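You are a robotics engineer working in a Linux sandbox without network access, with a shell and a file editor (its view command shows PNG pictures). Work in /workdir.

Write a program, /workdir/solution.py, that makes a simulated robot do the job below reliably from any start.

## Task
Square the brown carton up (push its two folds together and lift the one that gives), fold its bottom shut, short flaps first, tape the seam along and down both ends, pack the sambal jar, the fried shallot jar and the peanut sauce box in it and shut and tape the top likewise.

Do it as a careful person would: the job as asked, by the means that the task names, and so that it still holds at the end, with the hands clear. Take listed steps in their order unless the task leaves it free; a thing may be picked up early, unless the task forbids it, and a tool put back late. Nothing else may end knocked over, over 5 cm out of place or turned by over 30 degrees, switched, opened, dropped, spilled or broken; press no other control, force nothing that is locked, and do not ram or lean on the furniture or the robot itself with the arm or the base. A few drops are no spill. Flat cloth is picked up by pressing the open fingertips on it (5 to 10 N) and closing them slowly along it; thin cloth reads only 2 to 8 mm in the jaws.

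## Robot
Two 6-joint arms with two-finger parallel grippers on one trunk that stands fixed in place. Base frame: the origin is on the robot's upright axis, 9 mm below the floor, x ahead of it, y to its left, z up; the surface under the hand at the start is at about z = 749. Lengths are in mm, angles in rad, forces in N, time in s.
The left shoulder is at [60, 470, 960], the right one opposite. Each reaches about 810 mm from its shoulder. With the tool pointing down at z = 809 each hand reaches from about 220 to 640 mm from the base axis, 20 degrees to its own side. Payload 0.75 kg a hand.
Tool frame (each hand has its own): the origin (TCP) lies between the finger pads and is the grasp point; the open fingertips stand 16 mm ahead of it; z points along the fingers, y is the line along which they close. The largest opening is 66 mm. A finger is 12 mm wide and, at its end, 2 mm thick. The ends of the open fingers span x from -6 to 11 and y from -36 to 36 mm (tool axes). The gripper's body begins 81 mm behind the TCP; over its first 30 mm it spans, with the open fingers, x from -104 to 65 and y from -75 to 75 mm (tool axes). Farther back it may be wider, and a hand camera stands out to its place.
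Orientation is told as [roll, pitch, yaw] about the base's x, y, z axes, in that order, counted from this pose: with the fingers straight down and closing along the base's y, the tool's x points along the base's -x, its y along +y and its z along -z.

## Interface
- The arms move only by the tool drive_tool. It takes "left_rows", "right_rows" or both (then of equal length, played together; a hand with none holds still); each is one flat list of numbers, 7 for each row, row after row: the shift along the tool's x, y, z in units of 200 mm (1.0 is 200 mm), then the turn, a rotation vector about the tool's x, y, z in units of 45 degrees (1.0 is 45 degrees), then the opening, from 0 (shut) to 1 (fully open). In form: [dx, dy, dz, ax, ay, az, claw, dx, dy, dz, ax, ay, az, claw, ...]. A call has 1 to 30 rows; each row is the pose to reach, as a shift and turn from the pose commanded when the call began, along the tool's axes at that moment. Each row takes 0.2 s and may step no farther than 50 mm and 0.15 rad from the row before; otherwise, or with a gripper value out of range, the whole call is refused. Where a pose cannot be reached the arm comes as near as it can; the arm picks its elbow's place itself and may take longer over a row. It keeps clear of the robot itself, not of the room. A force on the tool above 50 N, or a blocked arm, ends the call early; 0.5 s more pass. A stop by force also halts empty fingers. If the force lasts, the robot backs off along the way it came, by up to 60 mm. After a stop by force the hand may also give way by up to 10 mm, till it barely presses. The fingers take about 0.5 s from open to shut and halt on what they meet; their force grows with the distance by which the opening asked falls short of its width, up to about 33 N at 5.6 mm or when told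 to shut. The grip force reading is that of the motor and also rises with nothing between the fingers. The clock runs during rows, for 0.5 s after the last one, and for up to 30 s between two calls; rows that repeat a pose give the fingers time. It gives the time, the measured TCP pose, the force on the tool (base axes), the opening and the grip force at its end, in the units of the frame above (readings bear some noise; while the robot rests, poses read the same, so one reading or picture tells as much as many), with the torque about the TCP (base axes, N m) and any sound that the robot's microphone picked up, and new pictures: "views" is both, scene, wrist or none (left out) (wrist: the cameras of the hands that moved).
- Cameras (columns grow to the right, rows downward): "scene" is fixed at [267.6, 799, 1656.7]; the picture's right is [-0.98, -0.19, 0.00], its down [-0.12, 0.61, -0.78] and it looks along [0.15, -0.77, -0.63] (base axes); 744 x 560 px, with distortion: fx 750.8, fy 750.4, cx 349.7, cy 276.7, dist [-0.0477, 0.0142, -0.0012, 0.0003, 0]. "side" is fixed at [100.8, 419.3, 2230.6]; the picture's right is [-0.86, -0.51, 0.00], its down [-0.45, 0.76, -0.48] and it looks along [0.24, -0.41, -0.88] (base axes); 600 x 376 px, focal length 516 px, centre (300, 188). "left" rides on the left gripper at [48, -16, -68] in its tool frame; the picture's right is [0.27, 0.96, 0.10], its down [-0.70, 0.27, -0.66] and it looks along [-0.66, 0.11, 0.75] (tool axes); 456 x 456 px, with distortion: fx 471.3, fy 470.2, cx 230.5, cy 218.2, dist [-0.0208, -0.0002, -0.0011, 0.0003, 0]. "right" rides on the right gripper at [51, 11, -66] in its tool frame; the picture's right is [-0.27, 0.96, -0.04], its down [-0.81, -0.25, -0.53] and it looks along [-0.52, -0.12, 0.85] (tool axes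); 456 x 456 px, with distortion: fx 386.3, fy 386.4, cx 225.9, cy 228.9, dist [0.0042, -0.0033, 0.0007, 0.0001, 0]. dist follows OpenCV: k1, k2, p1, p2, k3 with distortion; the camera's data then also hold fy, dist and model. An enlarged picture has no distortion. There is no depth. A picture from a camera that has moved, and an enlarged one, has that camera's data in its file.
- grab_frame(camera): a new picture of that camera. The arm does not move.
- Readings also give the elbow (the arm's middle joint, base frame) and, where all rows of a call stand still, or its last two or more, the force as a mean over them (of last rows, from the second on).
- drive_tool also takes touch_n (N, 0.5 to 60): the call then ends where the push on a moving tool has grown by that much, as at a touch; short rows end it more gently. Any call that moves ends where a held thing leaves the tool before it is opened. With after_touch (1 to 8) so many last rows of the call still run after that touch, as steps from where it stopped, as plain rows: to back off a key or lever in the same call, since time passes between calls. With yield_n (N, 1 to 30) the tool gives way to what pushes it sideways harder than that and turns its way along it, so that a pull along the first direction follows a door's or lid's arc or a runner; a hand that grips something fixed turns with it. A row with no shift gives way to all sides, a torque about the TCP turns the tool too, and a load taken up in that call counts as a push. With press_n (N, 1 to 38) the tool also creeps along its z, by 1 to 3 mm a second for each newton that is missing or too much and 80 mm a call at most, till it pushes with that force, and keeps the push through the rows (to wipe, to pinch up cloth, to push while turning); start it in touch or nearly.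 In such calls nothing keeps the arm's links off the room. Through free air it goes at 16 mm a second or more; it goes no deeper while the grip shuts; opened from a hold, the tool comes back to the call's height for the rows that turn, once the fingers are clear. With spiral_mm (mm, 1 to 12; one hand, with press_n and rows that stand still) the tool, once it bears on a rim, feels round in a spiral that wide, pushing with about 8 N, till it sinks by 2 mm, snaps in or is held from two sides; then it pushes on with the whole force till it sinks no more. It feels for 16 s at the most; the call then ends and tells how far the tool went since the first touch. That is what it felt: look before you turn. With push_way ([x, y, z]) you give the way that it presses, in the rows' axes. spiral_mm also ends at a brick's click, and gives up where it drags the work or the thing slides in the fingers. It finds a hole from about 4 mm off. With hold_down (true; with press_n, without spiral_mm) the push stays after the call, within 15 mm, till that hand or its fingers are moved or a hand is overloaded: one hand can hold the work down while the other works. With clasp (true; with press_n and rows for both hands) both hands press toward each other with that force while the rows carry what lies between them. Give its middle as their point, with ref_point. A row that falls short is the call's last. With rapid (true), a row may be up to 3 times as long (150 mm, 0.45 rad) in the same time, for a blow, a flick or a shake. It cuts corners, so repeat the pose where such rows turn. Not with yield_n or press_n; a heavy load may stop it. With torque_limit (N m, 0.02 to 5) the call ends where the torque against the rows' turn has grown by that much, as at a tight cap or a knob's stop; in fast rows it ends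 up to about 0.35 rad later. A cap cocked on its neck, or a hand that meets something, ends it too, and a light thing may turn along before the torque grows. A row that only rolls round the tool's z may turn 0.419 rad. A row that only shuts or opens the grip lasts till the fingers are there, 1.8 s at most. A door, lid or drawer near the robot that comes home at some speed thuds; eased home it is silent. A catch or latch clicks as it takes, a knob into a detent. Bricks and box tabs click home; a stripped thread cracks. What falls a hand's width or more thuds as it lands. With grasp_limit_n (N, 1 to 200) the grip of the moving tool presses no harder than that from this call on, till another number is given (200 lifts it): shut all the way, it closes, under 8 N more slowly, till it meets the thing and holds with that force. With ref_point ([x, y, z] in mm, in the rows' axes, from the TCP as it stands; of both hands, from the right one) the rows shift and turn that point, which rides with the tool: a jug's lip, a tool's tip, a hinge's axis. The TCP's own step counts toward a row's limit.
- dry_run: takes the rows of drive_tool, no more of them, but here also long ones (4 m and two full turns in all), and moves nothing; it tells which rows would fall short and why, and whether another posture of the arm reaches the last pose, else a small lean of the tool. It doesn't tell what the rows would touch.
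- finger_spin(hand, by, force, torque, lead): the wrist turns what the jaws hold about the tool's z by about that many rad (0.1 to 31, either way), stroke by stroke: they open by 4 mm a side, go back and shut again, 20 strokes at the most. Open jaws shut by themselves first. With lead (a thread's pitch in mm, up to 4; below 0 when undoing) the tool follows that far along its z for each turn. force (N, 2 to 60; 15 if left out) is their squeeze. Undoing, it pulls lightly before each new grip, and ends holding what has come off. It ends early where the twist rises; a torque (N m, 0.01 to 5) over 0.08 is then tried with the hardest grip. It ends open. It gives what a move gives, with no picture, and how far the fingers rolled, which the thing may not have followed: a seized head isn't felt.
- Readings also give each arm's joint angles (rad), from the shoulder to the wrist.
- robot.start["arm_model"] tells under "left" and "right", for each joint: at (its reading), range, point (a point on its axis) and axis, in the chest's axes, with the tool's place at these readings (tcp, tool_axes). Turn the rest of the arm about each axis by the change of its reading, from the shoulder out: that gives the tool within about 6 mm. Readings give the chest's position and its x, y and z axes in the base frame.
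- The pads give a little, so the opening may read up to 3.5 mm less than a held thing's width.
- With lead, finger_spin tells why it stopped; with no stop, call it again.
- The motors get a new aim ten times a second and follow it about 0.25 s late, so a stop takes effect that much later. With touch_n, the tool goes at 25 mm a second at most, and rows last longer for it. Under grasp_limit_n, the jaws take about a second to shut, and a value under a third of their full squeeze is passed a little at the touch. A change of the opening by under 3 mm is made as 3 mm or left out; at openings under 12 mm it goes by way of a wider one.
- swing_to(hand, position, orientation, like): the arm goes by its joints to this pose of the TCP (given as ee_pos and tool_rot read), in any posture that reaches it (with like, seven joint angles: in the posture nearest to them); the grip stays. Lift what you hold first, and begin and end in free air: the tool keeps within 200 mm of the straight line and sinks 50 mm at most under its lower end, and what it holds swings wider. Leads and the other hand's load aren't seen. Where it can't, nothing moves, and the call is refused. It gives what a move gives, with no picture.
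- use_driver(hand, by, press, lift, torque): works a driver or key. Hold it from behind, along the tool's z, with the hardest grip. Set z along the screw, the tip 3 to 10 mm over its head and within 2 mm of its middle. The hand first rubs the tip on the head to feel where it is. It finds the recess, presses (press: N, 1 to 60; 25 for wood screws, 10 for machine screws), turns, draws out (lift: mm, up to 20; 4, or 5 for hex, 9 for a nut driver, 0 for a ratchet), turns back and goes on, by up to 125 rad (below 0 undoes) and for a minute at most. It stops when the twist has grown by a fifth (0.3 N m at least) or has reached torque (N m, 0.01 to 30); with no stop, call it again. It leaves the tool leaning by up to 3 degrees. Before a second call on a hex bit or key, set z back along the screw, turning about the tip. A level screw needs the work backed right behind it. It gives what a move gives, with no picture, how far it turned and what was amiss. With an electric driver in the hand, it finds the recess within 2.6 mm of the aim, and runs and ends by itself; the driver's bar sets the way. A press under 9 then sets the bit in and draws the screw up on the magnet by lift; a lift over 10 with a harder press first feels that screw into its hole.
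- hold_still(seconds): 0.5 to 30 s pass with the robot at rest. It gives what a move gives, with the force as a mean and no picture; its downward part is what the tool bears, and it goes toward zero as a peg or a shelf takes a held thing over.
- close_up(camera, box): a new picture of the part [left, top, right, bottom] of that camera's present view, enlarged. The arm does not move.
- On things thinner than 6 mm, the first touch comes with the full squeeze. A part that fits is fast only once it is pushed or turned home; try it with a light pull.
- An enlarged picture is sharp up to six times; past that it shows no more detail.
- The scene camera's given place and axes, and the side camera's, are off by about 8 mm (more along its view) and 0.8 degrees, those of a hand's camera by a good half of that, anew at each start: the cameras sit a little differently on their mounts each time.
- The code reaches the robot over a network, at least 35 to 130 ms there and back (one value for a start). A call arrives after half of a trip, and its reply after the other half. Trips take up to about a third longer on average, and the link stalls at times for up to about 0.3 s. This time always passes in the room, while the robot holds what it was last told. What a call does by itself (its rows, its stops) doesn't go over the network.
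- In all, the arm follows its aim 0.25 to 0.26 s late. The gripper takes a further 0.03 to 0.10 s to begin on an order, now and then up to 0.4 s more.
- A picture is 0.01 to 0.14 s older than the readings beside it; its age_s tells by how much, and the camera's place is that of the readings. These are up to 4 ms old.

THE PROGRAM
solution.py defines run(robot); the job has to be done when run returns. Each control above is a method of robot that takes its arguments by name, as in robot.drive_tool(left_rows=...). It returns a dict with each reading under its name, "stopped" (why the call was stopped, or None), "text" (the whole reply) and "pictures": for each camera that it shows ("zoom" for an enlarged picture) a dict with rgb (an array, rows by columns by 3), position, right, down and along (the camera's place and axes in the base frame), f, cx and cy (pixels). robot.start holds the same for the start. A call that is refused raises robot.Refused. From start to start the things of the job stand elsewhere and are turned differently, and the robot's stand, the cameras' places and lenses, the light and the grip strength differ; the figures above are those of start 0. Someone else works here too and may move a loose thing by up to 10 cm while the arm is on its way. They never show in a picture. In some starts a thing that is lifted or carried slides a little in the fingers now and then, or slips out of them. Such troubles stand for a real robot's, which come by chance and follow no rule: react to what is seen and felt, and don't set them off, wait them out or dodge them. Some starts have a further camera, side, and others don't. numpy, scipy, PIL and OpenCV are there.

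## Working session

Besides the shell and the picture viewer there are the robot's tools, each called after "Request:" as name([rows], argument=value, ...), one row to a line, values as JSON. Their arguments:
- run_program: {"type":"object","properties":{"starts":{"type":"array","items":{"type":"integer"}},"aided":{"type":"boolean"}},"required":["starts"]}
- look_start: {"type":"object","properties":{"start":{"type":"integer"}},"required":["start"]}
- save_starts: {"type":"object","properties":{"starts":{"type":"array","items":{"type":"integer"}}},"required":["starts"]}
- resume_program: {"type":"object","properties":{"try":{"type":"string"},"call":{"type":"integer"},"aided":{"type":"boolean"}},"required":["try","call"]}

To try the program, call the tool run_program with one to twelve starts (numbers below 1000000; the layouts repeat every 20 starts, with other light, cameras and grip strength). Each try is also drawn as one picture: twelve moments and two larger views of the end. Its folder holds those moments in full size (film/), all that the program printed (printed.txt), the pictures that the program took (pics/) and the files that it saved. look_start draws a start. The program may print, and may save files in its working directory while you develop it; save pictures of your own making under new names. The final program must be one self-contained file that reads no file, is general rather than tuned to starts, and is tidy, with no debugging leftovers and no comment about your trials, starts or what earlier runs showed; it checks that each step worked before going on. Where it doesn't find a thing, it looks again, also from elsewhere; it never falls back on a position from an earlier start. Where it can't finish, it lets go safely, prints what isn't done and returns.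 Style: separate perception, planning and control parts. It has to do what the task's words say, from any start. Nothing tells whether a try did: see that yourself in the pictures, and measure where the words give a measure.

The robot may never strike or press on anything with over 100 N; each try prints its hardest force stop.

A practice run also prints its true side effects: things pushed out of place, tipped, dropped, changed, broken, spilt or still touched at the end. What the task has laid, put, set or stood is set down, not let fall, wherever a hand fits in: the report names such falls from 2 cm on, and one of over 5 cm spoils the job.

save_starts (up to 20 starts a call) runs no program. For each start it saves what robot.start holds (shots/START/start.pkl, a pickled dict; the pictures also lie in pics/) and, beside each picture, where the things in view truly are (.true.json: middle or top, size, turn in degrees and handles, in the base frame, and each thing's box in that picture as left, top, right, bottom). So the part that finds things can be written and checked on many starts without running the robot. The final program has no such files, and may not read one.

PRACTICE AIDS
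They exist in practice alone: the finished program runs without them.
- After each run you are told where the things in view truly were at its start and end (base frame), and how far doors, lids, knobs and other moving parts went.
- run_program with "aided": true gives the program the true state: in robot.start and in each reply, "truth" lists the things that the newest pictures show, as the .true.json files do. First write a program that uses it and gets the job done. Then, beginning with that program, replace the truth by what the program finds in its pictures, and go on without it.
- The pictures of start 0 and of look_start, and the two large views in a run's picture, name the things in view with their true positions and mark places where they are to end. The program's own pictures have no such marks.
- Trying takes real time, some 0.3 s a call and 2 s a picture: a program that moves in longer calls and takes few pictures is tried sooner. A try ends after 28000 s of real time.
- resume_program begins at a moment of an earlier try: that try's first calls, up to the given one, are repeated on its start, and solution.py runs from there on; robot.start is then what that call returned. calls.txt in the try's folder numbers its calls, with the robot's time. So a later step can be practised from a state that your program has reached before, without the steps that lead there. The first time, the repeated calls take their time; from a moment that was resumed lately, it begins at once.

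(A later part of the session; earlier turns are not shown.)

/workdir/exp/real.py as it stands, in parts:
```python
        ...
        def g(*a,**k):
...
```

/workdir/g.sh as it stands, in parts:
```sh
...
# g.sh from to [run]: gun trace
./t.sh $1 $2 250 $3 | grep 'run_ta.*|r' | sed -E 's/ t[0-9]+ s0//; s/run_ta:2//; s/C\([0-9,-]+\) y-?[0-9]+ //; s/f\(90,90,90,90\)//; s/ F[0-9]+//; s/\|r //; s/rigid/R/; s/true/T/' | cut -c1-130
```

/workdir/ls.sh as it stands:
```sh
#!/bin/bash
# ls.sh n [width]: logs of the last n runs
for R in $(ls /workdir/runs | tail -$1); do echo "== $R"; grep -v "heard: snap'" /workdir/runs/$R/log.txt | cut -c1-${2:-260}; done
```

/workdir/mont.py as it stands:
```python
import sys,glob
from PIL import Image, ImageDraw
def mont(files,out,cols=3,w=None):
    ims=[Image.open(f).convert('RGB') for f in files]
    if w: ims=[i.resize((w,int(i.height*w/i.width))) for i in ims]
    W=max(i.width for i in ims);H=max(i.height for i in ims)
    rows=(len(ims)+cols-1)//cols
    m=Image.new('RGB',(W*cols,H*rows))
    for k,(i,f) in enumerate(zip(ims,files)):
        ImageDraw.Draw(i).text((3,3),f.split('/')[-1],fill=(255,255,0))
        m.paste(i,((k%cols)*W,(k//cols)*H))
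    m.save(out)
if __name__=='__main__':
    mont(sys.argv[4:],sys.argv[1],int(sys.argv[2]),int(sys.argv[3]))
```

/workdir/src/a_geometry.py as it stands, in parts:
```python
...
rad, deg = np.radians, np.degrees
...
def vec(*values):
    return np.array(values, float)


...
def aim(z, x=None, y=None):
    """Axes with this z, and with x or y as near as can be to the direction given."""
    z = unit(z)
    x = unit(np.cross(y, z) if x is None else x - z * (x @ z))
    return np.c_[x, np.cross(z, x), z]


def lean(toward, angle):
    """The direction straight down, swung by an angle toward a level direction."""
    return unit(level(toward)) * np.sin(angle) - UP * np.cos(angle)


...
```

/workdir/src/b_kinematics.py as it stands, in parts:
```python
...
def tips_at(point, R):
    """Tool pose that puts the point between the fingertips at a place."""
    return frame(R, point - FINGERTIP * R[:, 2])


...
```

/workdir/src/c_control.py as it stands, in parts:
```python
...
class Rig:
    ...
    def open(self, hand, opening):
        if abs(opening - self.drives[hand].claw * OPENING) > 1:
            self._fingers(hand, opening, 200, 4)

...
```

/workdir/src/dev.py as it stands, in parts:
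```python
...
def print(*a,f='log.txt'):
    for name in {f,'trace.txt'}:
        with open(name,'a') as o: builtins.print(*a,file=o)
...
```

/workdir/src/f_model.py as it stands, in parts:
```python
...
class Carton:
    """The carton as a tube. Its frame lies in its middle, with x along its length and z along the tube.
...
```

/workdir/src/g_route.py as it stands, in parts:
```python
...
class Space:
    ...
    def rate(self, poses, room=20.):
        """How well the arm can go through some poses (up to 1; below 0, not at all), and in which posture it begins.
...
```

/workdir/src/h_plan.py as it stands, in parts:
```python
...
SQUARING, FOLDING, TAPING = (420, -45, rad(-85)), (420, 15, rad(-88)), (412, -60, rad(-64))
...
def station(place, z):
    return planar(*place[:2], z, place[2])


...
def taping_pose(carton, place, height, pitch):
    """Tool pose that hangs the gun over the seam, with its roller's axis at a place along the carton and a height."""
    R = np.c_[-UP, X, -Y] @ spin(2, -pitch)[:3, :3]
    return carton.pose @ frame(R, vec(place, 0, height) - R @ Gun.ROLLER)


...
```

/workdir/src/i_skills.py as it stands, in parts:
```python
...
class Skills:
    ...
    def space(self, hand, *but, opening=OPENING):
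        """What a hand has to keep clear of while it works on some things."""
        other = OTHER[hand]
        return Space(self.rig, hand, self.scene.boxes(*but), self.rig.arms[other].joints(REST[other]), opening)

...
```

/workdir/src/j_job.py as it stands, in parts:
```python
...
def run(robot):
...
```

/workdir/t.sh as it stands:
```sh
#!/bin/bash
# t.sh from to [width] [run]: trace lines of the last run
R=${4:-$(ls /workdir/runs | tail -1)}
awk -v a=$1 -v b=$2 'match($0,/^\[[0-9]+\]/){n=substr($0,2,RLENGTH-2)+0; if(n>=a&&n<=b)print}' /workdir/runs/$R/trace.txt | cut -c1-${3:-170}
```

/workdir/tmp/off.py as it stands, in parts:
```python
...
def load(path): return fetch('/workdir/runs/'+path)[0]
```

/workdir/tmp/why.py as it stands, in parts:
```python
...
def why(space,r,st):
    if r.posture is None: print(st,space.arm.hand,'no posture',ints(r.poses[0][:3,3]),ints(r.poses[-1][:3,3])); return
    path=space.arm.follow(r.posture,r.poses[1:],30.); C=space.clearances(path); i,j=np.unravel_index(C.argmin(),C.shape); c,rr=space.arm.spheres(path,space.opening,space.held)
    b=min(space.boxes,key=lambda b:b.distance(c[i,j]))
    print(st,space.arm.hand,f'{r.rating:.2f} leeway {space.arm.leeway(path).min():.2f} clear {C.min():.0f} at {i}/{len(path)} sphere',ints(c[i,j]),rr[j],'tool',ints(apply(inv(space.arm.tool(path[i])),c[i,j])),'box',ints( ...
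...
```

Request:
run_program(starts=[25,28,29,34], aided=true)

```text
start 25: the program ran to its end; ended at 942 s after 501 calls; force stops 0; side effects: none; picture: runs/062_start25/film.png
truly, at the start (base frame, mm): brown carton middle [361.0, -191.0, 734.0], turned -95.0 degrees; sambal jar middle [304.0, 53.0, 767.0], turned -99.0 degrees; brown carton inside top [319.0, -188.0, 806.0], turned -95.0 degrees; fried shallot jar middle [327.0, 185.0, 767.0], turned -88.0 degrees; peanut sauce box middle [487.0, 69.0, 753.0], turned 48.0 degrees; brown carton back wall middle [349.0, -331.0, 743.0], turned to 178.0 degrees (shut 90.0, open 0.0); brown carton back top flap middle [433.0, -338.0, 743.0], turned to 0.0 degrees (shut 90.0, open 0.0); brown carton left wall middle [364.0, -161.0, 740.0], turned to 2.0 degrees (shut 90.0, open 0.0); brown carton front top flap middle [445.0, -198.0, 734.0], turned to 0.0 degrees (shut 90.0, open 0.0); brown carton left top flap middle [443.0, -168.0, 740.0], turned to 0.0 degrees (shut 90.0, open 0.0); brown carton back bottom flap middle [266.0, -324.0, 743.0], turned to 0.0 degrees (shut 90.0, open 0.0); brown carton front bottom flap middle [278.0, -184.0, 734.0], turned to 0.0 degrees (shut 90.0, open 0.0); brown carton left bottom flap middle [284.0, -155.0, 740.0], turned to 0.0 degrees (shut 90.0, open 0.0); carton leaflet middle [686.0, -357.0, 865.0], turned -112.0 degrees; red tape gun middle [316.0, -561.0, 761.0], turned 31.0 degrees
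truly, at the end (base frame, mm): brown carton middle [255.0, 98.0, 851.0], turned -63.0 degrees; sambal jar middle [299.0, 288.0, 767.0], turned -78.0 degrees; brown carton inside top [319.0, 131.0, 893.0], turned -63.0 degrees; fried shallot jar middle [327.0, 382.0, 767.0], turned -59.0 degrees; peanut sauce box middle [468.0, 289.0, 753.0], turned 173.0 degrees; brown carton back bottom flap middle [352.0, 147.0, 899.0], turned to 89.8 degrees (shut 90.0, open 0.0); brown carton right bottom flap middle [350.0, 72.0, 896.0], turned to 89.7 degrees (shut 90.0, open 0.0); brown carton front bottom flap middle [287.0, 114.0, 899.0], turned to 89.9 degrees (shut 90.0, open 0.0); brown carton left bottom flap middle [289.0, 189.0, 896.0], turned to 89.7 degrees (shut 90.0, open 0.0); brown carton back wall middle [383.0, 163.0, 851.0], turned to 90.5 degrees (shut 90.0, open 0.0); brown carton right wall middle [366.0, 40.0, 851.0], turned to 89.5 degrees (shut 90.0, open 0.0); brown carton left wall middle [273.0, 221.0, 851.0], turned to 89.5 degrees (shut 90.0, open 0.0); brown carton right top flap middle [366.0, 40.0, 771.0], turned to 0.0 degrees (shut 90.0, open 0.0); brown carton back top flap middle [383.0, 163.0, 767.0], turned to 1.4 degrees (shut 90.0, open 0.0); brown carton front top flap middle [255.0, 98.0, 767.0], turned to 0.5 degrees (shut 90.0, open 0.0); brown carton left top flap middle [273.0, 221.0, 771.0], turned to -0.0 degrees (shut 90.0, open 0.0)
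truly, parts that move: brown carton back wall turns from 90 (shut) to 0 (open) degrees: 178 at the start, 45 to 178 on the way, 90.5 at the end; brown carton back top flap turns from 90 (shut) to 0 (open) degrees: 0 at the start, -4.5 to 1.4 on the way, 1.4 at the end; brown carton left wall turns from 90 (shut) to 0 (open) degrees: 2 at the start, 2 to 135 on the way, 89.5 at the end; brown carton front top flap turns from 90 (shut) to 0 (open) degrees: 0 at the start, -0.7 to 4.8 on the way, 0.5 at the end; brown carton left top flap turns from 90 (shut) to 0 (open) degrees: 0 at the start, 0 to 0 on the way, -0 at the end; brown carton back bottom flap turns from 90 (shut) to 0 (open) degrees: 0 at the start, 0 to 90.3 on the way, 89.8 at the end; brown carton front bottom flap turns from 90 (shut) to 0 (open) degrees: 0 at the start, 0 to 90.3 on the way, 89.9 at the end; brown carton left bottom flap turns from 90 (shut) to 0 (open) degrees: 0 at the start, 0 to 99.2 on the way, 89.7 at the end

start 28: the program ran to its end; ended at 782 s after 421 calls; force stops 0; side effects: none; picture: runs/062_start28/film.png
truly, at the start (base frame, mm): brown carton middle [393.0, -310.0, 750.0], turned -87.0 degrees; sambal jar middle [392.0, -70.0, 784.0], turned -83.0 degrees; brown carton inside top [351.0, -312.0, 821.0], turned -87.0 degrees; fried shallot jar middle [473.0, 34.0, 784.0], turned -104.0 degrees; peanut sauce box middle [548.0, -51.0, 768.0], turned -120.0 degrees; brown carton back bottom flap middle [316.0, -454.0, 759.0], turned to 0.0 degrees (shut 90.0, open 0.0); brown carton back wall middle [400.0, -450.0, 759.0], turned to 178.0 degrees (shut 90.0, open 0.0); brown carton front bottom flap middle [309.0, -314.0, 750.0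], turned to 0.0 degrees (shut 90.0, open 0.0); brown carton left bottom flap middle [312.0, -284.0, 756.0], turned to 0.0 degrees (shut 90.0, open 0.0); brown carton left wall middle [391.0, -280.0, 756.0], turned to 2.0 degrees (shut 90.0, open 0.0); brown carton back top flap middle [483.0, -446.0, 759.0], turned to 0.0 degrees (shut 90.0, open 0.0); brown carton front top flap middle [477.0, -306.0, 750.0], turned to 0.0 degrees (shut 90.0, open 0.0); brown carton left top flap middle [471.0, -276.0, 756.0], turned to 0.0 degrees (shut 90.0, open 0.0); red tape gun middle [438.0, -643.0, 777.0], turned 12.0 degrees
truly, at the end (base frame, mm): brown carton middle [346.0, -89.0, 867.0], turned -63.0 degrees; sambal jar middle [593.0, 222.0, 784.0], turned -52.0 degrees; brown carton inside top [410.0, -57.0, 909.0], turned -63.0 degrees; fried shallot jar middle [534.0, 268.0, 784.0], turned -80.0 degrees; peanut sauce box middle [421.0, 293.0, 768.0], turned 170.0 degrees; brown carton left bottom flap middle [380.0, 2.0, 911.0], turned to 89.9 degrees (shut 90.0, open 0.0); brown carton left wall middle [364.0, 34.0, 867.0], turned to 89.8 degrees (shut 90.0, open 0.0); brown carton back bottom flap middle [442.0, -40.0, 915.0], turned to 90.3 degrees (shut 90.0, open 0.0)
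truly, parts that move: brown carton back bottom flap turns from 90 (shut) to 0 (open) degrees: 0 at the start, 0 to 90.3 on the way, 90.3 at the end; brown carton back wall turns from 90 (shut) to 0 (open) degrees: 178 at the start, 45 to 178 on the way, 90.2 at the end; brown carton front bottom flap turns from 90 (shut) to 0 (open) degrees: 0 at the start, 0 to 90.3 on the way, 90.3 at the end; brown carton left bottom flap turns from 90 (shut) to 0 (open) degrees: 0 at the start, 0 to 99.1 on the way, 89.9 at the end; brown carton left wall turns from 90 (shut) to 0 (open) degrees: 2 at the start, 2 to 135 on the way, 89.8 at the end; brown carton back top flap turns from 90 (shut) to 0 (open) degrees: 0 at the start, -3.5 to 1.2 on the way, 0.2 at the end; brown carton front top flap turns from 90 (shut) to 0 (open) degrees: 0 at the start, 0 to 4.9 on the way, 1.1 at the end; brown carton left top flap turns from 90 (shut) to 0 (open) degrees: 0 at the start, 0 to 0 on the way, 0 at the end

start 29: the program ran to its end; ended at 1444 s after 733 calls; force stops 0; side effects: none; picture: runs/062_start29/film.png
truly, at the start (base frame, mm): brown carton middle [458.0, -267.0, 742.0], turned -107.0 degrees; sambal jar middle [460.0, -77.0, 779.0], turned -101.0 degrees; brown carton inside top [418.0, -255.0, 814.0], turned -107.0 degrees; fried shallot jar middle [497.0, 16.0, 779.0], turned -116.0 degrees; peanut sauce box middle [620.0, -63.0, 759.0], turned -11.0 degrees; brown carton back wall middle [417.0, -401.0, 751.0], turned to 178.0 degrees (shut 90.0, open 0.0); brown carton back bottom flap middle [337.0, -377.0, 751.0], turned to 0.0 degrees (shut 90.0, open 0.0); brown carton right wall middle [408.0, -430.0, 744.0], turned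 to 2.0 degrees (shut 90.0, open 0.0); brown carton back top flap middle [498.0, -426.0, 751.0], turned to 0.0 degrees (shut 90.0, open 0.0); brown carton left wall middle [467.0, -238.0, 748.0], turned to 2.0 degrees (shut 90.0, open 0.0); brown carton right bottom flap middle [332.0, -407.0, 744.0], turned to -0.0 degrees (shut 90.0, open 0.0); brown carton front bottom flap middle [378.0, -243.0, 742.0], turned to 0.0 degrees (shut 90.0, open 0.0); brown carton right top flap middle [485.0, -453.0, 744.0], turned to -0.0 degrees (shut 90.0, open 0.0); brown carton left bottom flap middle [391.0, -215.0, 748.0], turned to 0.0 degrees (shut 90.0, open 0.0); brown carton front top flap middle [538.0, -292.0, 742.0], turned to 0.0 degrees (shut 90.0, open 0.0); brown carton left top flap middle [543.0, -262.0, 748.0], turned to 0.0 degrees (shut 90.0, open 0.0)
truly, at the end (base frame, mm): brown carton middle [473.0, -28.0, 790.0], turned -65.0 degrees; sambal jar middle [422.0, -127.0, 786.0], turned -82.0 degrees; brown carton inside top [408.0, -59.0, 748.0], turned -65.0 degrees; fried shallot jar middle [366.0, -8.0, 786.0], turned 46.0 degrees; peanut sauce box middle [400.0, -63.0, 762.0], turned 26.0 degrees; red tape gun middle [449.0, -700.0, 769.0], turned 52.0 degrees
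truly, parts that move: brown carton back wall turns from 90 (shut) to 0 (open) degrees: 178 at the start, 45 to 178 on the way, 90.3 at the end; brown carton back bottom flap turns from 90 (shut) to 0 (open) degrees: 0 at the start, 0 to 90.3 on the way, 90 at the end; brown carton right wall turns from 90 (shut) to 0 (open) degrees: 2 at the start, 2 to 135 on the way, 89.7 at the end; brown carton back top flap turns from 90 (shut) to 0 (open) degrees: 0 at the start, -105.5 to 90.4 on the way, 90.3 at the end; brown carton left wall turns from 90 (shut) to 0 (open) degrees: 2 at the start, 2 to 135 on the way, 89.7 at the end; brown carton right bottom flap turns from 90 (shut) to 0 (open) degrees: -0 at the start, -0 to 99.2 on the way, 89.7 at the end; brown carton front bottom flap turns from 90 (shut) to 0 (open) degrees: 0 at the start, 0 to 90.3 on the way, 90 at the end; brown carton right top flap turns from 90 (shut) to 0 (open) degrees: -0 at the start, -0 to 98.5 on the way, 90 at the end

start 34: the program ran to its end; ended at 939 s after 505 calls; force stops 0; side effects: none; picture: runs/062_start34/film.png
truly, at the start (base frame, mm): sambal jar middle [391.0, 184.0, 779.0], turned -125.0 degrees; brown carton inside top [393.0, -198.0, 816.0], turned 3.0 degrees; fried shallot jar middle [335.0, 94.0, 779.0], turned -96.0 degrees; peanut sauce box middle [435.0, 120.0, 764.0], turned -151.0 degrees; brown carton left top flap middle [356.0, -77.0, 751.0], turned to 0.0 degrees (shut 90.0, open 0.0); brown carton front top flap middle [386.0, -72.0, 745.0], turned to 0.0 degrees (shut 90.0, open 0.0); brown carton left bottom flap middle [365.0, -237.0, 751.0], turned to 0.0 degrees (shut 90.0, open 0.0); brown carton front bottom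 flap middle [395.0, -239.0, 745.0], turned to 0.0 degrees (shut 90.0, open 0.0); brown carton left wall middle [360.0, -157.0, 751.0], turned to 2.0 degrees (shut 90.0, open 0.0); brown carton back top flap middle [525.0, -64.0, 753.0], turned to 0.0 degrees (shut 90.0, open 0.0); brown carton back bottom flap middle [535.0, -231.0, 753.0], turned to 0.0 degrees (shut 90.0, open 0.0); brown carton back wall middle [530.0, -148.0, 753.0], turned to 178.0 degrees (shut 90.0, open 0.0); brown carton right top flap middle [556.0, -66.0, 747.0], turned to -0.0 degrees (shut 90.0, open 0.0); red tape gun middle [365.0, -541.0, 772.0], turned 52.0 degrees; carton leaflet middle [760.0, -222.0, 875.0], turned -104.0 degrees; checked tea towel middle [637.0, 365.0, 765.0], its own corners [[617.0, 439.0, 744.0], [731.0, 420.0, 744.0], [632.0, 304.0, 744.0], [498.0, 353.0, 744.0]], 21% lying open
truly, at the end (base frame, mm): brown carton middle [254.0, 85.0, 862.0], turned -55.0 degrees; sambal jar middle [319.0, 369.0, 779.0], turned -105.0 degrees; brown carton inside top [312.0, 127.0, 904.0], turned -55.0 degrees; fried shallot jar middle [282.0, 263.0, 779.0], turned -84.0 degrees; peanut sauce box middle [411.0, 310.0, 764.0], turned 180.0 degrees; brown carton right bottom flap middle [350.0, 73.0, 906.0], turned to 90.0 degrees (shut 90.0, open 0.0); brown carton back bottom flap middle [342.0, 147.0, 910.0], turned to 90.3 degrees (shut 90.0, open 0.0); brown carton front bottom flap middle [283.0, 106.0, 910.0], turned to 90.3 degrees (shut 90.0, open 0.0); brown carton left bottom flap middle [274.0, 181.0, 906.0], turned to 90.0 degrees (shut 90.0, open 0.0); brown carton right wall middle [371.0, 44.0, 862.0], turned to 89.9 degrees (shut 90.0, open 0.0); brown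 carton back wall middle [371.0, 168.0, 862.0], turned to 90.1 degrees (shut 90.0, open 0.0); brown carton left wall middle [254.0, 210.0, 862.0], turned to 89.9 degrees (shut 90.0, open 0.0); brown carton right top flap middle [371.0, 43.0, 782.0], turned to 0.0 degrees (shut 90.0, open 0.0); brown carton back top flap middle [371.0, 168.0, 778.0], turned to -0.4 degrees (shut 90.0, open 0.0); brown carton front top flap middle [254.0, 85.0, 778.0], turned to 0.8 degrees (shut 90.0, open 0.0); brown carton left top flap middle [254.0, 210.0, 782.0], turned to 0.5 degrees (shut 90.0, open 0.0)
truly, parts that move: brown carton left top flap turns from 90 (shut) to 0 (open) degrees: 0 at the start, 0 to 0.5 on the way, 0.5 at the end; brown carton front top flap turns from 90 (shut) to 0 (open) degrees: 0 at the start, -0.1 to 2.7 on the way, 0.8 at the end; brown carton left bottom flap turns from 90 (shut) to 0 (open) degrees: 0 at the start, 0 to 99.1 on the way, 90 at the end; brown carton front bottom flap turns from 90 (shut) to 0 (open) degrees: 0 at the start, 0 to 90.3 on the way, 90.3 at the end; brown carton left wall turns from 90 (shut) to 0 (open) degrees: 2 at the start, 2 to 135 on the way, 89.9 at the end; brown carton back top flap turns from 90 (shut) to 0 (open) degrees: 0 at the start, -1.8 to 0.8 on the way, -0.4 at the end; brown carton back bottom flap turns from 90 (shut) to 0 (open) degrees: 0 at the start, 0 to 90.3 on the way, 90.3 at the end; brown carton back wall turns from 90 (shut) to 0 (open) degrees: 178 at the start, 45 to 178 on the way, 90.1 at the end
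```

```bash
cd /workdir; ./ls.sh 4 200 | grep -v -E "^[0-9]+-[0-9]+ (survey|square_up|turn_|open_up|set_goods|stand_clear)"
```

```text
== 062_start25
calibrated 18 18 (-2,1,0)
239-292 fold 142s C(428,17,851) y-89 t0 s1 f(88,52,88,52)  
  @360 [('tape_seam', 2485), ('run_tape', 2547), ('require', 28)] C(384,4,851) y-64 t0 s0 f(87,52,87,52)
Trying to tape its bottom: the tape does not take on the right end
  @478 [('tape_seam', 2485), ('run_tape', 2556), ('require', 28)] C(319,131,851) y-63 t0 s0 f(90,90,90,90)
Trying to tape its bottom: the tape does not take on the seam
292-499 tape its bottom FAILED Trouble('the carton is not to be seen') [('review', 2130), ('find_carton', 2127)] C(319,131,851) y-63 t0 s0 f(90,90,90,90)
== 062_start28
calibrated 18 18 (2,-3,-1)
  @106 [('bring_nearer', 2638), ('carry', 2234), ('check_good', 2145)] C(393,-310,822) y-87 t90 s88 f(0,0,0,0)
Trying to set the goods aside: the peanut sauce box is not where it was
243-296 fold 132s C(418,22,867) y-88 t0 s2 f(88,52,88,52)  
  !! 388 ['stopped in row 28 (right hand): the held thing left the tool; the commanded pose is now the measured one']
  @388 [('tape_seam', 2494), ('travel', 1602), ('traverse', 486)] C(410,-56,867) y-63 t0 s0 f(90,90,90,90)
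Trying to tape its bottom: stopped in row 28 (right hand): the held thing left the tool; the commanded pose is now the measured one
296-419 tape its bottom FAILED Trouble('the tape gun is not to be seen') [('review', 2132), ('find_gun', 2113), ('_search', 2029), ('require', 28)] C(410,-56,867) y-63 t0 s0 f(90,90,90,90)
== 062_start29
calibrated 16 16 (7,2,0)
242-297 fold 141s C(417,16,859) y-89 t0 s2 f(88,52,88,52)  
  !! 380 ['heard: rip, rip']
297-413 tape 281s C(406,-62,859) y-64 t0 s0 f(90,90,90,90)  rips 17 snaps 1
472-562 pack 187s C(410,-2,790) y-89 t0 s0 f(0,0,0,-62) samb(394,-69,786)t0 shal(392,63,786)t0 sauc(400,-2,762)t0 tape(448,-703,769)t0 
562-617 fold 172s C(408,-2,790) y-89 t0 s0 f(87,50,87,47)  
  !! 673 ['heard: snap, rip']
  !! 706 ['heard: snap, rip, snap, rip']
617-731 tape 297s C(408,-59,790) y-65 t0 s0 f(90,90,90,90)  rips 19 snaps 4
731-731 put_gun_back 0s   
== 062_start34
calibrated 18 18 (-1,1,0)
  @247 [('fold_flaps', 2417), ('lay_flat', 2395), ('require', 28)] C(419,13,862) y-88 t0 s1 f(90,90,90,90)
Trying to fold its bottom shut: a long flap does not go down
209-270 fold 145s C(415,7,862) y-90 t0 s3 f(89,50,89,53)  
  !! 359 ['heard: snap, rip']
  @387 [('require', 28)] C(416,-63,862) y-61 t0 s0 f(90,90,90,90)
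Trying to tape its bottom: the tape has a gap
  @482 [('tape_seam', 2485), ('run_tape', 2556), ('require', 28)] C(312,127,862) y-55 t0 s0 f(90,90,90,90)
Trying to tape its bottom: the tape does not take on the seam
270-503 tape its bottom FAILED Trouble('the carton is not to be seen') [('review', 2130), ('find_carton', 2127)] C(312,127,862) y-55 t0 s0 f(90,90,90,90)
```

```bash
cd /workdir; grep roller runs/062_start*/see.txt | cut -c10-120; ./t.sh 338 360 250 062_start25 | sed -E 's/ t[0-9]+ s-?[0-9]//; s/run_ta:2//; s/f\(90,90,90,90\)//; s/ F[0-9]+//; s/rigid/R/; s/true/T/' | cut -c1-135 | head -18
```

```text
start25/see.txt:  [340] roller [0. 0. 0.] (-1,-2,-1)
start25/see.txt:  [428] roller [-1.  0. -7.] (-1,-1,-6)
start28/see.txt:  [342] roller [ 3.  0. -1.] (1,-4,-2)
start29/see.txt:  [344] roller [2. 0. 1.] (1,-4,8)
start29/see.txt:  [668] roller [1. 0. 2.] (0,-4,8)
start34/see.txt:  [316] roller [ 0.  0. -6.] (-1,-1,-10)
start34/see.txt:  [427] roller [-2.  0. -5.] (-2,0,-8)
[338] 544 C(415,-61,851) y-64  |r e(0,0,-1) p(0,0,0) o22 tw0 R(130,-2,66) T(131,-1,66) tw(0,0) 
[339] 544 C(415,-61,851) y-64  |r e(0,1,0) p(0,0,0) o22 tw0 R(129,-2,67) T(127,-1,67) tw(-1,0) 
[341] 546 C(415,-61,851) y-64  |r e(0,1,1) p(0,0,0) o22 tw0 R(129,-1,1) T(129,0,-4) tw(-1,0) 
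[342] 546 C(415,-61,851) y-64  |r e(0,0,1) p(0,0,0) o22 tw0 R(129,-2,1) T(128,-3,-3) tw(-1,-1) 
[343] 547 C(415,-61,851) y-64  |r e(0,-2,-1) p(0,0,0) o22 tw0 R(116,-3,-1) T(115,-3,-5) tw(-1,-1) 
[344] 547 C(415,-61,851) y-64  |r e(-1,0,-1) p(-2,4,0) o22 tw-1 R(112,-4,-1) T(113,-2,-6) tw(0,0) 
[345] 547 C(415,-61,851) y-64  |r e(-2,2,-2) p(-2,4,0) o22 tw-3 R(106,-6,0) T(113,-4,-6) tw(2,0) 
[346] 547 C(415,-61,851) y-64  |r e(-3,3,-3) p(-2,4,0) o23 tw-5 R(98,-5,2) T(114,-5,-5) tw(4,0) 
[347] 547 C(415,-61,851) y-64  |r e(-3,3,-3) p(-2,5,0) o23 tw-6 R(92,-6,3) T(115,-5,-4) tw(6,0) 
[348] 547 C(415,-61,851) y-64  |r e(-4,4,-3) p(-2,5,0) o24 tw-8 R(86,-6,5) T(113,-6,-3) tw(8,0) 
[349] 547 C(415,-61,851) y-64  |r e(-5,5,-3) p(-3,5,0) o24 tw-11 R(78,-7,8) T(115,-5,-3) tw(11,0) 
[350] 547 C(415,-61,851) y-64  |r e(-6,6,-3) p(-3,6,0) o25 tw-16 R(66,-8,12) T(113,-8,-1) tw(14,-1) 
[351] 547 C(415,-61,851) y-64  |r e(-5,5,-4) p(-3,6,0) o27 tw-17 R(55,-7,16) T(114,-7,-2) tw(17,-1) 
[352] tape_s:2487 C(415,-61,851) y-64 f(90,90,90,89) |l e(-1,0,1) p(0,0,0) o66 |r e(0,-1,-3) p(0,0,0) o26 tw17 R(65,-5,17) T(114,-6,-1)
[353] tape_s:2490 C(384,4,851) y-64 f(87,52,87,52) |l e(-1,1,-1) p(0,0,0) o66 R(136,-5,17) T(131,-5,7) tw(-2,0) 
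[354] tape_s:2490 C(384,4,851) y-64 f(87,52,87,52) |r e(-1,0,-3) p(0,0,0) o22 tw0 R(137,-5,76) T(135,-5,63) tw(-1,-1) 
[355] tape_s:2494 C(384,4,851) y-64 f(87,52,87,52) |r e(-1,-1,-2) p(0,0,0) o22 tw-0 R(442,-164,-10) T(443,-154,-18) tw(-1,0) 
[356] tape_s:2495 C(384,4,851) y-64 f(87,52,87,52) |r e(55,24,50) p(0,0,0) o22 tw-0 R(526,-106,-19) T(529,-93,-14) tw(-2,0) 
```

```bash
cd /workdir && cat > g.sh <<'EOF'
#!/bin/bash
# g.sh from to [run]: gun trace
./t.sh $1 $2 250 $3 | grep '|r' | sed -E 's/ t[0-9]+ s-?[0-9]//; s/(run_ta|tape_s):2//; s/C\(([0-9]+,-?[0-9]+),[0-9]+\) y/C\1,/; s/f\(90,90,90,90\)//; s/ F[0-9]+//; s/\|r //; s/ o[0-9]+//; s/p\(0,0,0\) //; s/rigid/R/; s/true/T/' | cut -c1-130
EOF
./g.sh 326 364 062_start34; echo; ./g.sh 668 712 062_start29 | grep -E " p\(|snap|rip"
```

```text
[326] 548 C414,-61,-64  e(2,-1,-2) tw10 R(83,-6,47) T(114,2,39) tw(9,2) 
[327] 548 C414,-61,-64  e(1,-1,-4) tw0 R(123,-9,69) T(125,0,64) tw(0,3) 
[328] 548 C414,-61,-64  e(0,1,0) tw0 R(121,-7,73) T(121,4,68) tw(-1,3) 
[329] 549 C414,-61,-64  e(0,0,4) tw0 R(91,-5,66) T(92,5,63) tw(0,3) 
[330] 549 C414,-61,-64  e(0,0,4) p(0,0,-7) tw0 R(91,-5,66) T(91,5,62) tw(0,3) rip
[331] 549 C414,-61,-64  e(3,-2,4) p(0,0,-7) tw0 R(76,-4,66) T(77,5,62) tw(0,2) rip
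[332] 549 C414,-61,-64  e(3,-3,4) p(0,0,-7) tw0 R(55,-3,66) T(54,5,62) tw(-1,2) rip
[333] 549 C414,-61,-64  e(3,-3,4) p(0,0,-7) tw0 R(35,-4,67) T(35,4,63) tw(-1,2) rip
[334] 549 C414,-61,-64  e(4,-3,4) p(0,0,-7) tw0 R(15,-4,66) T(15,6,62) tw(-1,3) rip
[345] 556 C414,-61,-64  e(3,-2,4) p(0,0,-7) tw0 R(-6,-2,67) T(-8,6,62) tw(-1,2) rip
[346] 556 C414,-61,-64  e(4,-2,4) p(0,0,-7) tw0 R(-6,-2,67) T(-8,7,62) tw(-1,2) 
[347] 556 C414,-61,-64  e(3,-2,4) p(0,0,-7) tw0 R(-28,-4,67) T(-27,4,62) tw(-1,2) rip
[348] 556 C414,-61,-64  e(5,-3,4) p(0,0,-7) tw0 R(-45,-3,67) T(-45,7,62) tw(-1,2) rip
[349] 556 C414,-61,-64  e(4,-2,4) p(0,0,-7) tw0 R(-67,-2,67) T(-68,7,62) tw(-1,2) rip
[350] 556 C414,-61,-64  e(5,-2,4) p(0,0,-7) tw0 R(-87,-2,67) T(-87,7,62) tw(-1,2) rip
[351] 557 C414,-61,-64  e(1,0,-5) tw0 R(-94,-9,71) T(-95,0,66) tw(-1,2) 
[352] 557 C414,-61,-64  e(0,0,-4) tw0 R(-127,-8,40) T(-121,0,36) tw(-1,2) 
[353] 557 C414,-61,-64  e(1,-1,0) tw0 R(-126,-8,44) T(-122,0,38) tw(-1,2) 
[354] 557 C414,-61,-64  e(0,1,-1) tw0 R(-128,-6,42) T(-124,3,36) tw(-1,2) 
[355] 557 C414,-61,-64  e(-1,1,1) tw0 R(-128,-7,44) T(-123,1,39) tw(-1,2) 
[356] 558 C414,-61,-64  e(-2,1,1) tw0 R(-120,-8,43) T(-117,-1,36) tw(-1,1) 
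[357] 558 C414,-61,-64  e(11,-5,1) p(2,-4,0) tw5 R(-108,-2,44) T(-117,6,25) tw(-7,2) 
[358] 558 C414,-61,-64  e(11,-6,-2) p(2,-4,0) tw12 R(-96,-3,44) T(-115,6,9) tw(-13,2) 
[359] 558 C415,-63,-64  e(11,-5,2) p(2,-4,0) tw17 R(-87,-2,46) T(-117,6,-6) tw(-19,2) snap, rip
[360] 561 C418,-64,-62  e(0,0,1) p(2,-4,0) tw17 R(-83,-7,46) T(-117,3,-5) tw(-19,2) 
[361] 561 C418,-64,-62  e(-1,0,1) p(2,-4,0) tw17 R(-78,-7,40) T(-118,3,-6) tw(-19,2) snap
[362] 564 C418,-64,-62  e(6,-3,-3) tw17 R(-83,-4,33) T(-127,7,-8) tw(-19,2) 
[363] 565 C418,-64,-62  e(0,2,-4) tw17 R(-102,-6,149) T(-153,5,116) tw(-19,2) 

[672] 547 C408,-59,-65  e(0,1,0) p(-2,4,0) tw-0 R(115,9,1) T(114,1,0) tw(0,0) rip
[673] 547 C408,-59,-65  e(-1,2,-1) p(-2,4,0) tw-1 R(111,7,21) T(114,0,20) tw(1,0) snap, rip
[674] 547 C408,-59,-65  e(-2,2,-1) p(-2,4,0) tw-1 R(108,6,39) T(115,-1,38) tw(2,0) rip
[682] 549 C408,-59,-65  e(1,1,1) p(0,0,-7) tw0 R(94,11,64) T(90,3,63) tw(-1,0) rip
[683] 549 C408,-59,-65  e(3,-1,1) p(0,0,-7) tw0 R(76,10,64) T(74,2,62) tw(0,0) rip
[684] 549 C408,-59,-65  e(5,-3,1) p(0,0,-7) tw0 R(58,12,64) T(55,6,63) tw(-1,0) rip
[685] 549 C408,-59,-65  e(4,-2,1) p(0,0,-7) tw0 R(38,11,64) T(36,4,62) tw(-1,0) rip
[686] 549 C408,-59,-65  e(5,-2,1) p(0,0,-7) tw0 R(18,11,64) T(18,4,62) tw(0,0) rip
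[693] 556 C408,-59,-65  e(3,-2,1) p(0,0,-7) tw0 R(-5,10,64) T(-7,2,63) tw(-1,0) rip
[694] 556 C408,-59,-65  e(3,-2,1) p(0,0,-7) tw0 R(-5,10,64) T(-7,2,63) tw(-1,0) 
[695] 556 C408,-59,-65  e(4,-1,1) p(0,0,-7) tw0 R(-25,10,64) T(-27,3,62) tw(-1,0) rip
[696] 556 C408,-59,-65  e(6,-4,1) p(0,0,-7) tw0 R(-43,11,64) T(-45,3,62) tw(-1,0) rip
[697] 556 C408,-59,-65  e(5,-2,1) p(0,0,-7) tw0 R(-65,12,64) T(-67,4,63) tw(0,0) rip
[698] 556 C408,-59,-65  e(5,-1,1) p(0,0,-7) tw0 R(-86,12,64) T(-86,7,62) tw(0,0) rip
[703] 558 C408,-59,-65  e(2,-1,2) p(2,-4,0) tw0 R(-113,8,46) T(-116,2,39) tw(-2,0) rip
[704] 558 C408,-59,-65  e(3,-1,1) p(2,-4,0) tw1 R(-111,9,27) T(-116,4,18) tw(-3,0) rip
[705] 558 C408,-59,-65  e(4,0,4) p(2,-4,0) tw1 R(-110,11,11) T(-116,7,1) tw(-4,0) rip
[706] 561 C408,-59,-65  e(5,-2,0) p(2,-4,0) tw3 R(-106,9,12) T(-116,3,1) tw(-5,0) snap, rip, snap, rip
[708] 565 C408,-59,-65  e(-1,0,-2) tw3 R(-135,6,132) T(-150,1,126) tw(-5,0) snap
```

```bash
cd /workdir && ./g.sh 318 326 062_start34; echo; ./g.sh 430 442 062_start25 | grep " p("; ./g.sh 443 478 062_start25 | grep " p(" | tail -9; ls runs/062_start29/pics | grep png | tail -8; ls runs/062_start29/film; cat tmp/a3.py
```

```text
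[318] 546 C414,-61,-64  e(-1,1,-1) tw0 R(129,-9,-1) T(127,0,0) tw(-1,2) 
[319] 546 C414,-61,-64  e(0,0,-1) tw0 R(129,-8,-1) T(129,0,0) tw(-1,2) 
[320] 547 C414,-61,-64  e(1,-2,0) tw0 R(115,-8,0) T(114,2,2) tw(-1,3) 
[321] 547 C414,-61,-64  e(-2,3,0) p(-2,4,0) tw-2 R(109,-8,1) T(113,1,1) tw(1,2) 
[322] 547 C414,-61,-64  e(-3,4,0) p(-2,4,0) tw-4 R(100,-9,2) T(115,1,1) tw(4,3) 
[323] 547 C414,-61,-64  e(-3,4,-1) p(-2,4,0) tw-7 R(92,-9,4) T(114,2,1) tw(6,3) rip
[324] 547 C414,-61,-64  e(-4,4,-3) p(-2,4,0) tw-10 R(82,-10,23) T(115,-2,18) tw(10,2) rip
[325] 547 C414,-61,-64  e(-5,5,-3) p(-2,4,0) tw-14 R(72,-12,41) T(114,-3,34) tw(13,2) rip
[326] 548 C414,-61,-64  e(2,-1,-2) tw10 R(83,-6,47) T(114,2,39) tw(9,2) 

[434] 547 C414,-59,-64  e(-1,2,-2) p(-2,4,0) tw-1 R(112,-9,-2) T(115,-1,-2) tw(0,0) 
[435] 547 C414,-59,-64  e(-2,4,-2) p(-2,4,0) tw-3 R(105,-12,-1) T(116,-3,-1) tw(3,0) 
[436] 547 C414,-59,-64  e(-3,5,-3) p(-2,4,0) tw-5 R(96,-12,1) T(114,-4,0) tw(5,0) 
[437] 547 C414,-59,-64  e(-3,5,-4) p(-2,5,0) tw-8 R(88,-12,2) T(114,-4,0) tw(8,0) 
[438] 547 C414,-59,-64  e(-3,5,-5) p(-2,5,0) tw-10 R(81,-12,4) T(114,-4,0) tw(10,0) 
[439] 547 C414,-59,-64  e(-4,6,-5) p(-3,5,0) tw-14 R(73,-13,7) T(115,-6,0) tw(13,0) 
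[440] 547 C414,-59,-64  e(-4,5,-5) p(-3,6,0) tw-17 R(61,-12,11) T(114,-5,1) tw(16,0) rip
[441] 547 C414,-59,-64  e(-4,6,-7) p(-3,6,0) tw-17 R(50,-13,33) T(116,-6,18) tw(20,0) rip
[442] 547 C414,-59,-64  e(-5,7,-6) p(-3,6,0) tw-17 R(48,-14,44) T(112,-6,29) tw(20,0) 
[462] 556 C319,131,-63  e(-1,2,-19) p(0,0,-7) tw1 R(206,-20,43) T(202,-8,19) tw(-3,1) 
[463] 556 C319,131,-63  e(0,0,-20) p(0,0,-7) tw1 R(206,-20,42) T(201,-7,18) tw(-3,2) 
[464] 556 C319,131,-63  e(-1,0,-20) p(0,0,-8) tw1 R(204,-21,42) T(200,-10,17) tw(-3,1) 
[465] 556 C319,131,-63  e(0,0,-22) p(0,0,-8) tw1 R(203,-20,40) T(197,-8,16) tw(-3,2) 
[466] 556 C319,131,-63  e(0,0,-21) p(0,0,-9) tw1 R(202,-21,41) T(198,-9,17) tw(-3,2) 
[467] 556 C319,131,-63  e(0,0,-23) p(0,0,-9) tw1 R(200,-21,39) T(198,-10,15) tw(-2,1) 
[468] 556 C319,131,-63  e(0,1,-25) p(0,0,-9) tw1 R(199,-21,38) T(195,-9,13) tw(-3,2) 
[469] 556 C319,131,-63  e(0,1,-25) p(0,0,-10) tw1 R(197,-21,37) T(192,-8,13) tw(-3,2) 
[470] 487 C319,131,-63  |l e(-3,2,-19) e(2,2,-14) p(0,0,0) o22 tw1 R(196,-14,47) T(191,-2,23) tw(-3,1) 
777_right.png
778_zoom.png
781_left.png
783_right.png
784_zoom.png
785_zoom.png
787_left.png
789_right.png
00_0s.png
01_38s.png
02_92s.png
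03_149s.png
04_213s.png
05_337s.png
06_476s.png
07_732s.png
08_856s.png
09_1001s.png
10_1241s.png
11_1444s.png
exec(open('/workdir/tmp/t2.py').read())
d=fetch(sorted(glob.glob(f'/workdir/runs/{sys.argv[1]}/see*_carton.pkl'))[int(sys.argv[2]) if len(sys.argv)>2 else -1]); K=tcart(d)
W0=Wire.seen; Wire.seen=lambda s,*a:np.zeros(len(s.points),bool)
sheet([crop(v,[K],380) for v in d['views']],4); print(tape_contrast(d['views'],K).round(2).tolist())
```

```bash
cd /workdir && python3 tmp/a3.py 062_start29; cp tmp/v.png tmp/v1.png; ls runs/062_start34/see*_carton.pkl | tail -6 | xargs -n1 basename; python3 - <<'EOF'
import glob,subprocess,cv2,numpy as np
L=sorted(glob.glob('/workdir/runs/062_start34/see*_carton.pkl')); i=[k for k,p in enumerate(L) if 364<int(p.split('see')[1][:3])<390][0]
print(subprocess.run(['python3','tmp/a3.py','062_start34',str(i)],capture_output=True,text=True).stdout)
cv2.imwrite('tmp/v.png',np.hstack([cv2.imread('tmp/v1.png')[:,:760],cv2.imread('tmp/v.png')[:,:760]]))
EOF
```

```text
[0.8899999856948853, 1.1100000143051147, 1.440000057220459, 1.7000000476837158, 1.850000023841858, 1.9500000476837158, 2.0399999618530273, 2.0899999141693115, 1.9800000190734863, 2.0299999713897705, 1.0800000429153442, 1.0499999523162842, 1.0399999618530273, 1.590000033378601, 1.6399999856948853, 1.6100000143051147]
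see298_carton.pkl
see383_carton.pkl
see394_carton.pkl
see491_carton.pkl
see497_carton.pkl
see503_carton.pkl
[0.8899999856948853, 1.0800000429153442, 1.2899999618530273, 1.3899999856948853, 1.4700000286102295, 1.5199999809265137, 1.4800000190734863, 1.2400000095367432, 1.059999942779541, 0.9599999785423279, 0.009999999776482582, 0.03999999910593033, 1.100000023841858, 1.2899999618530273, 1.3700000047683716, 1.340000033378601]
```

View /workdir/tmp/v.png

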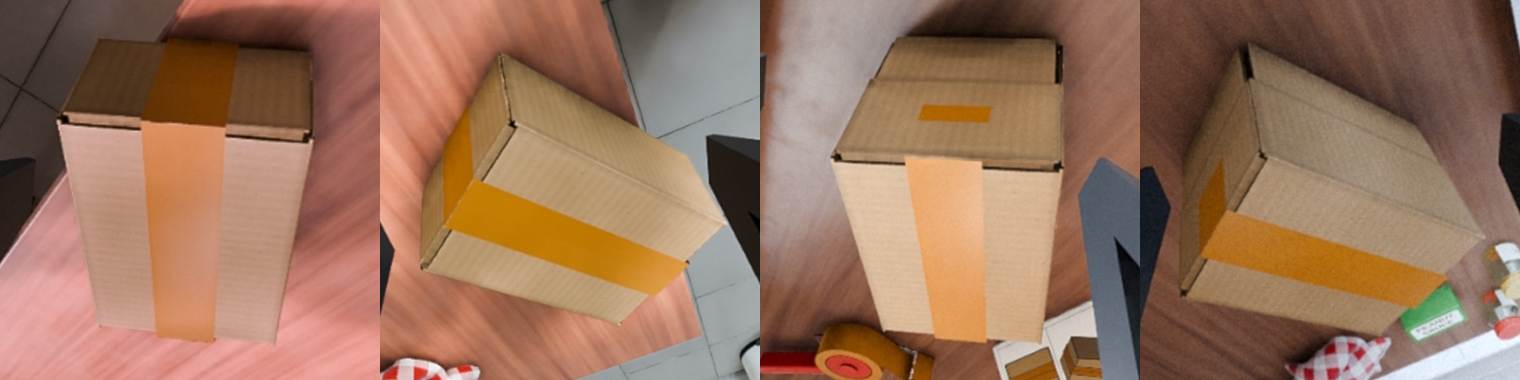

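```bash
cd /workdir; ./g.sh 382 389 062_start28; grep -E "^38[678]" runs/062_start28/calls.txt | cut -c1-100; for s in 25 28 29 34; do grep -o "tw-\?0 F[0-9]*" runs/062_start$s/trace.txt | tail -30 | cut -d' ' -f2 | sort | uniq -c | sort -rn | head -1; done; python3 mont.py tmp/v.png 2 600 $(ls runs/062_start28/pics/*_scene.png | tail -1) $(ls runs/062_start28/pics/*_side.png | tail -1); sed -n 1,75p src/b_kinematics.py | grep -n -E "LOW|HIGH|low|high|def |STIFF" | head -30
```

```text
[382] 561 C410,-56,-63  e(4,-2,-1) p(2,-4,0) tw1 R(-108,3,9) T(-117,3,1) tw(-4,1) 
[383] 561 C410,-57,-63  e(3,-2,0) p(2,-4,0) tw2 R(-105,2,10) T(-119,3,0) tw(-5,1) snap
[384] 564 C410,-57,-63  e(7,-4,-4) tw2 R(-113,2,8) T(-128,5,-2) tw(-5,2) 
[385] 565 C410,-57,-63  e(0,0,-2) tw2 R(-136,0,132) T(-150,0,125) tw(-4,1) 
[388] 494 C410,-56,-63  e(-1,-1,2) tw-0 R(472,-141,-6) T(479,-55,28) tw(-82,-9) 
[389] back_o:2201 C410,-56,-63  |l e(0,0,0) e(0,0,3) p(0,0,0) o0 tw-0 R(474,-140,-2) T(478,-55,28) tw(-81,-9) 
386 732.7 s drive_tool
387 734.5 s drive_tool
388 741.5 s drive_tool
     29 F29
     25 F33
     25 F33
     23 F21
11:def tips_at(point, R):
30:    STIFFNESS = vec(56, 300, 260, 80, 60, 18)      # N m for each rad
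32:    def __init__(self, hand, start):
37:        self.low, self.high = np.delete(model["range"], 2, 0).T
42:    def set_error(self, e):
52:    def read_pose(self, reading):
56:    def read_joints(self, reading):
59:    def ideal_joints(self, read_pose, rough):
64:    def links(self, q, ideal=False):
73:    def tool(self, q, ideal=False):
```

View /workdir/tmp/v.png

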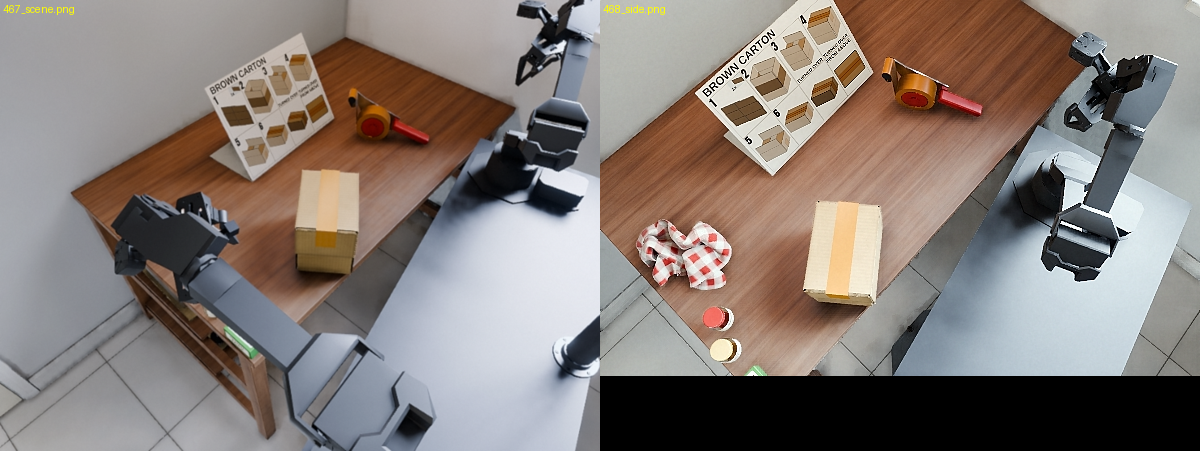

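```bash
cd /workdir; cat > tmp/f6.py <<'EOF'
import sys; sys.argv=sys.argv[:1]; exec(open('/workdir/tmp/why.py').read())
j=load('062_start34/state270.pkl'); sc=j.scene; sp=j.skills.space('right','carton','gun',opening=22); arm=sp.arm
for t in (0,30,45,55,65):
  G=tips_at(vec(-38,-18,22),aim(lean(X,rad(t)),y=Y))
  for z in (Carton.RIM,50):
    c=Carton(station(TAPING,sc.table+z)); o=f'{t} z{z:.0f}'
    for name,place,hs,ps in(('R',130,(0,60),(-8,10,25,40,55)),('T',92,(62,),(-30,-5,20)),('T',-96,(62,),(-55,-30,-5)),('L',-126,(0,60),(-20,-45,-57,-70,-85))):
      o+=f' |{name}'
      for p in ps:
        r,q=sp.rate([taping_pose(c,place,h,rad(p))@G for h in hs],10); o+=f' {p}:'+('--' if r<=0 else f'{min(9,int(r*10))}{"+" if q[4]>.16 else "-" if q[4]<-.16 else "0"}')
    print(o)
EOF
python3 tmp/f6.py
```

```text
0 z119 |R -8:9+ 10:1+ 25:7- 40:7- 55:7- |T -30:9+ -5:9+ 20:3+ |T -55:9+ -30:9+ -5:9+ |L -20:9+ -45:9+ -57:9+ -70:5+ -85:--
0 z50 |R -8:8+ 10:0+ 25:7- 40:7- 55:7- |T -30:9+ -5:9+ 20:3- |T -55:9+ -30:9+ -5:9+ |L -20:9+ -45:9+ -57:5+ -70:-- -85:--
30 z119 |R -8:8+ 10:10 25:9+ 40:9+ 55:9+ |T -30:9+ -5:9+ 20:6+ |T -55:-- -30:9+ -5:9+ |L -20:9+ -45:-- -57:-- -70:-- -85:--
30 z50 |R -8:6+ 10:-- 25:9+ 40:9+ 55:9+ |T -30:9+ -5:9+ 20:3+ |T -55:-- -30:9+ -5:9+ |L -20:9+ -45:-- -57:-- -70:-- -85:--
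45 z119 |R -8:8+ 10:3- 25:9+ 40:9+ 55:9+ |T -30:9+ -5:9+ 20:7- |T -55:-- -30:-- -5:9+ |L -20:-- -45:-- -57:-- -70:-- -85:--
45 z50 |R -8:9+ 10:5- 25:9+ 40:9+ 55:9+ |T -30:9+ -5:9+ 20:9+ |T -55:-- -30:3+ -5:9+ |L -20:9+ -45:-- -57:-- -70:-- -85:--
55 z119 |R -8:5+ 10:3- 25:7- 40:9+ 55:9+ |T -30:9+ -5:6+ 20:7- |T -55:-- -30:-- -5:9+ |L -20:-- -45:-- -57:-- -70:-- -85:--
55 z50 |R -8:7+ 10:4- 25:9+ 40:9+ 55:9+ |T -30:9+ -5:9+ 20:7- |T -55:-- -30:-- -5:9+ |L -20:-- -45:-- -57:-- -70:-- -85:--
65 z119 |R -8:3+ 10:3- 25:7- 40:9+ 55:9+ |T -30:7+ -5:4+ 20:7- |T -55:-- -30:-- -5:-- |L -20:-- -45:-- -57:-- -70:-- -85:--
65 z50 |R -8:5+ 10:3- 25:8+ 40:9+ 55:9+ |T -30:9+ -5:6+ 20:7- |T -55:-- -30:-- -5:9+ |L -20:-- -45:-- -57:-- -70:-- -85:--
```

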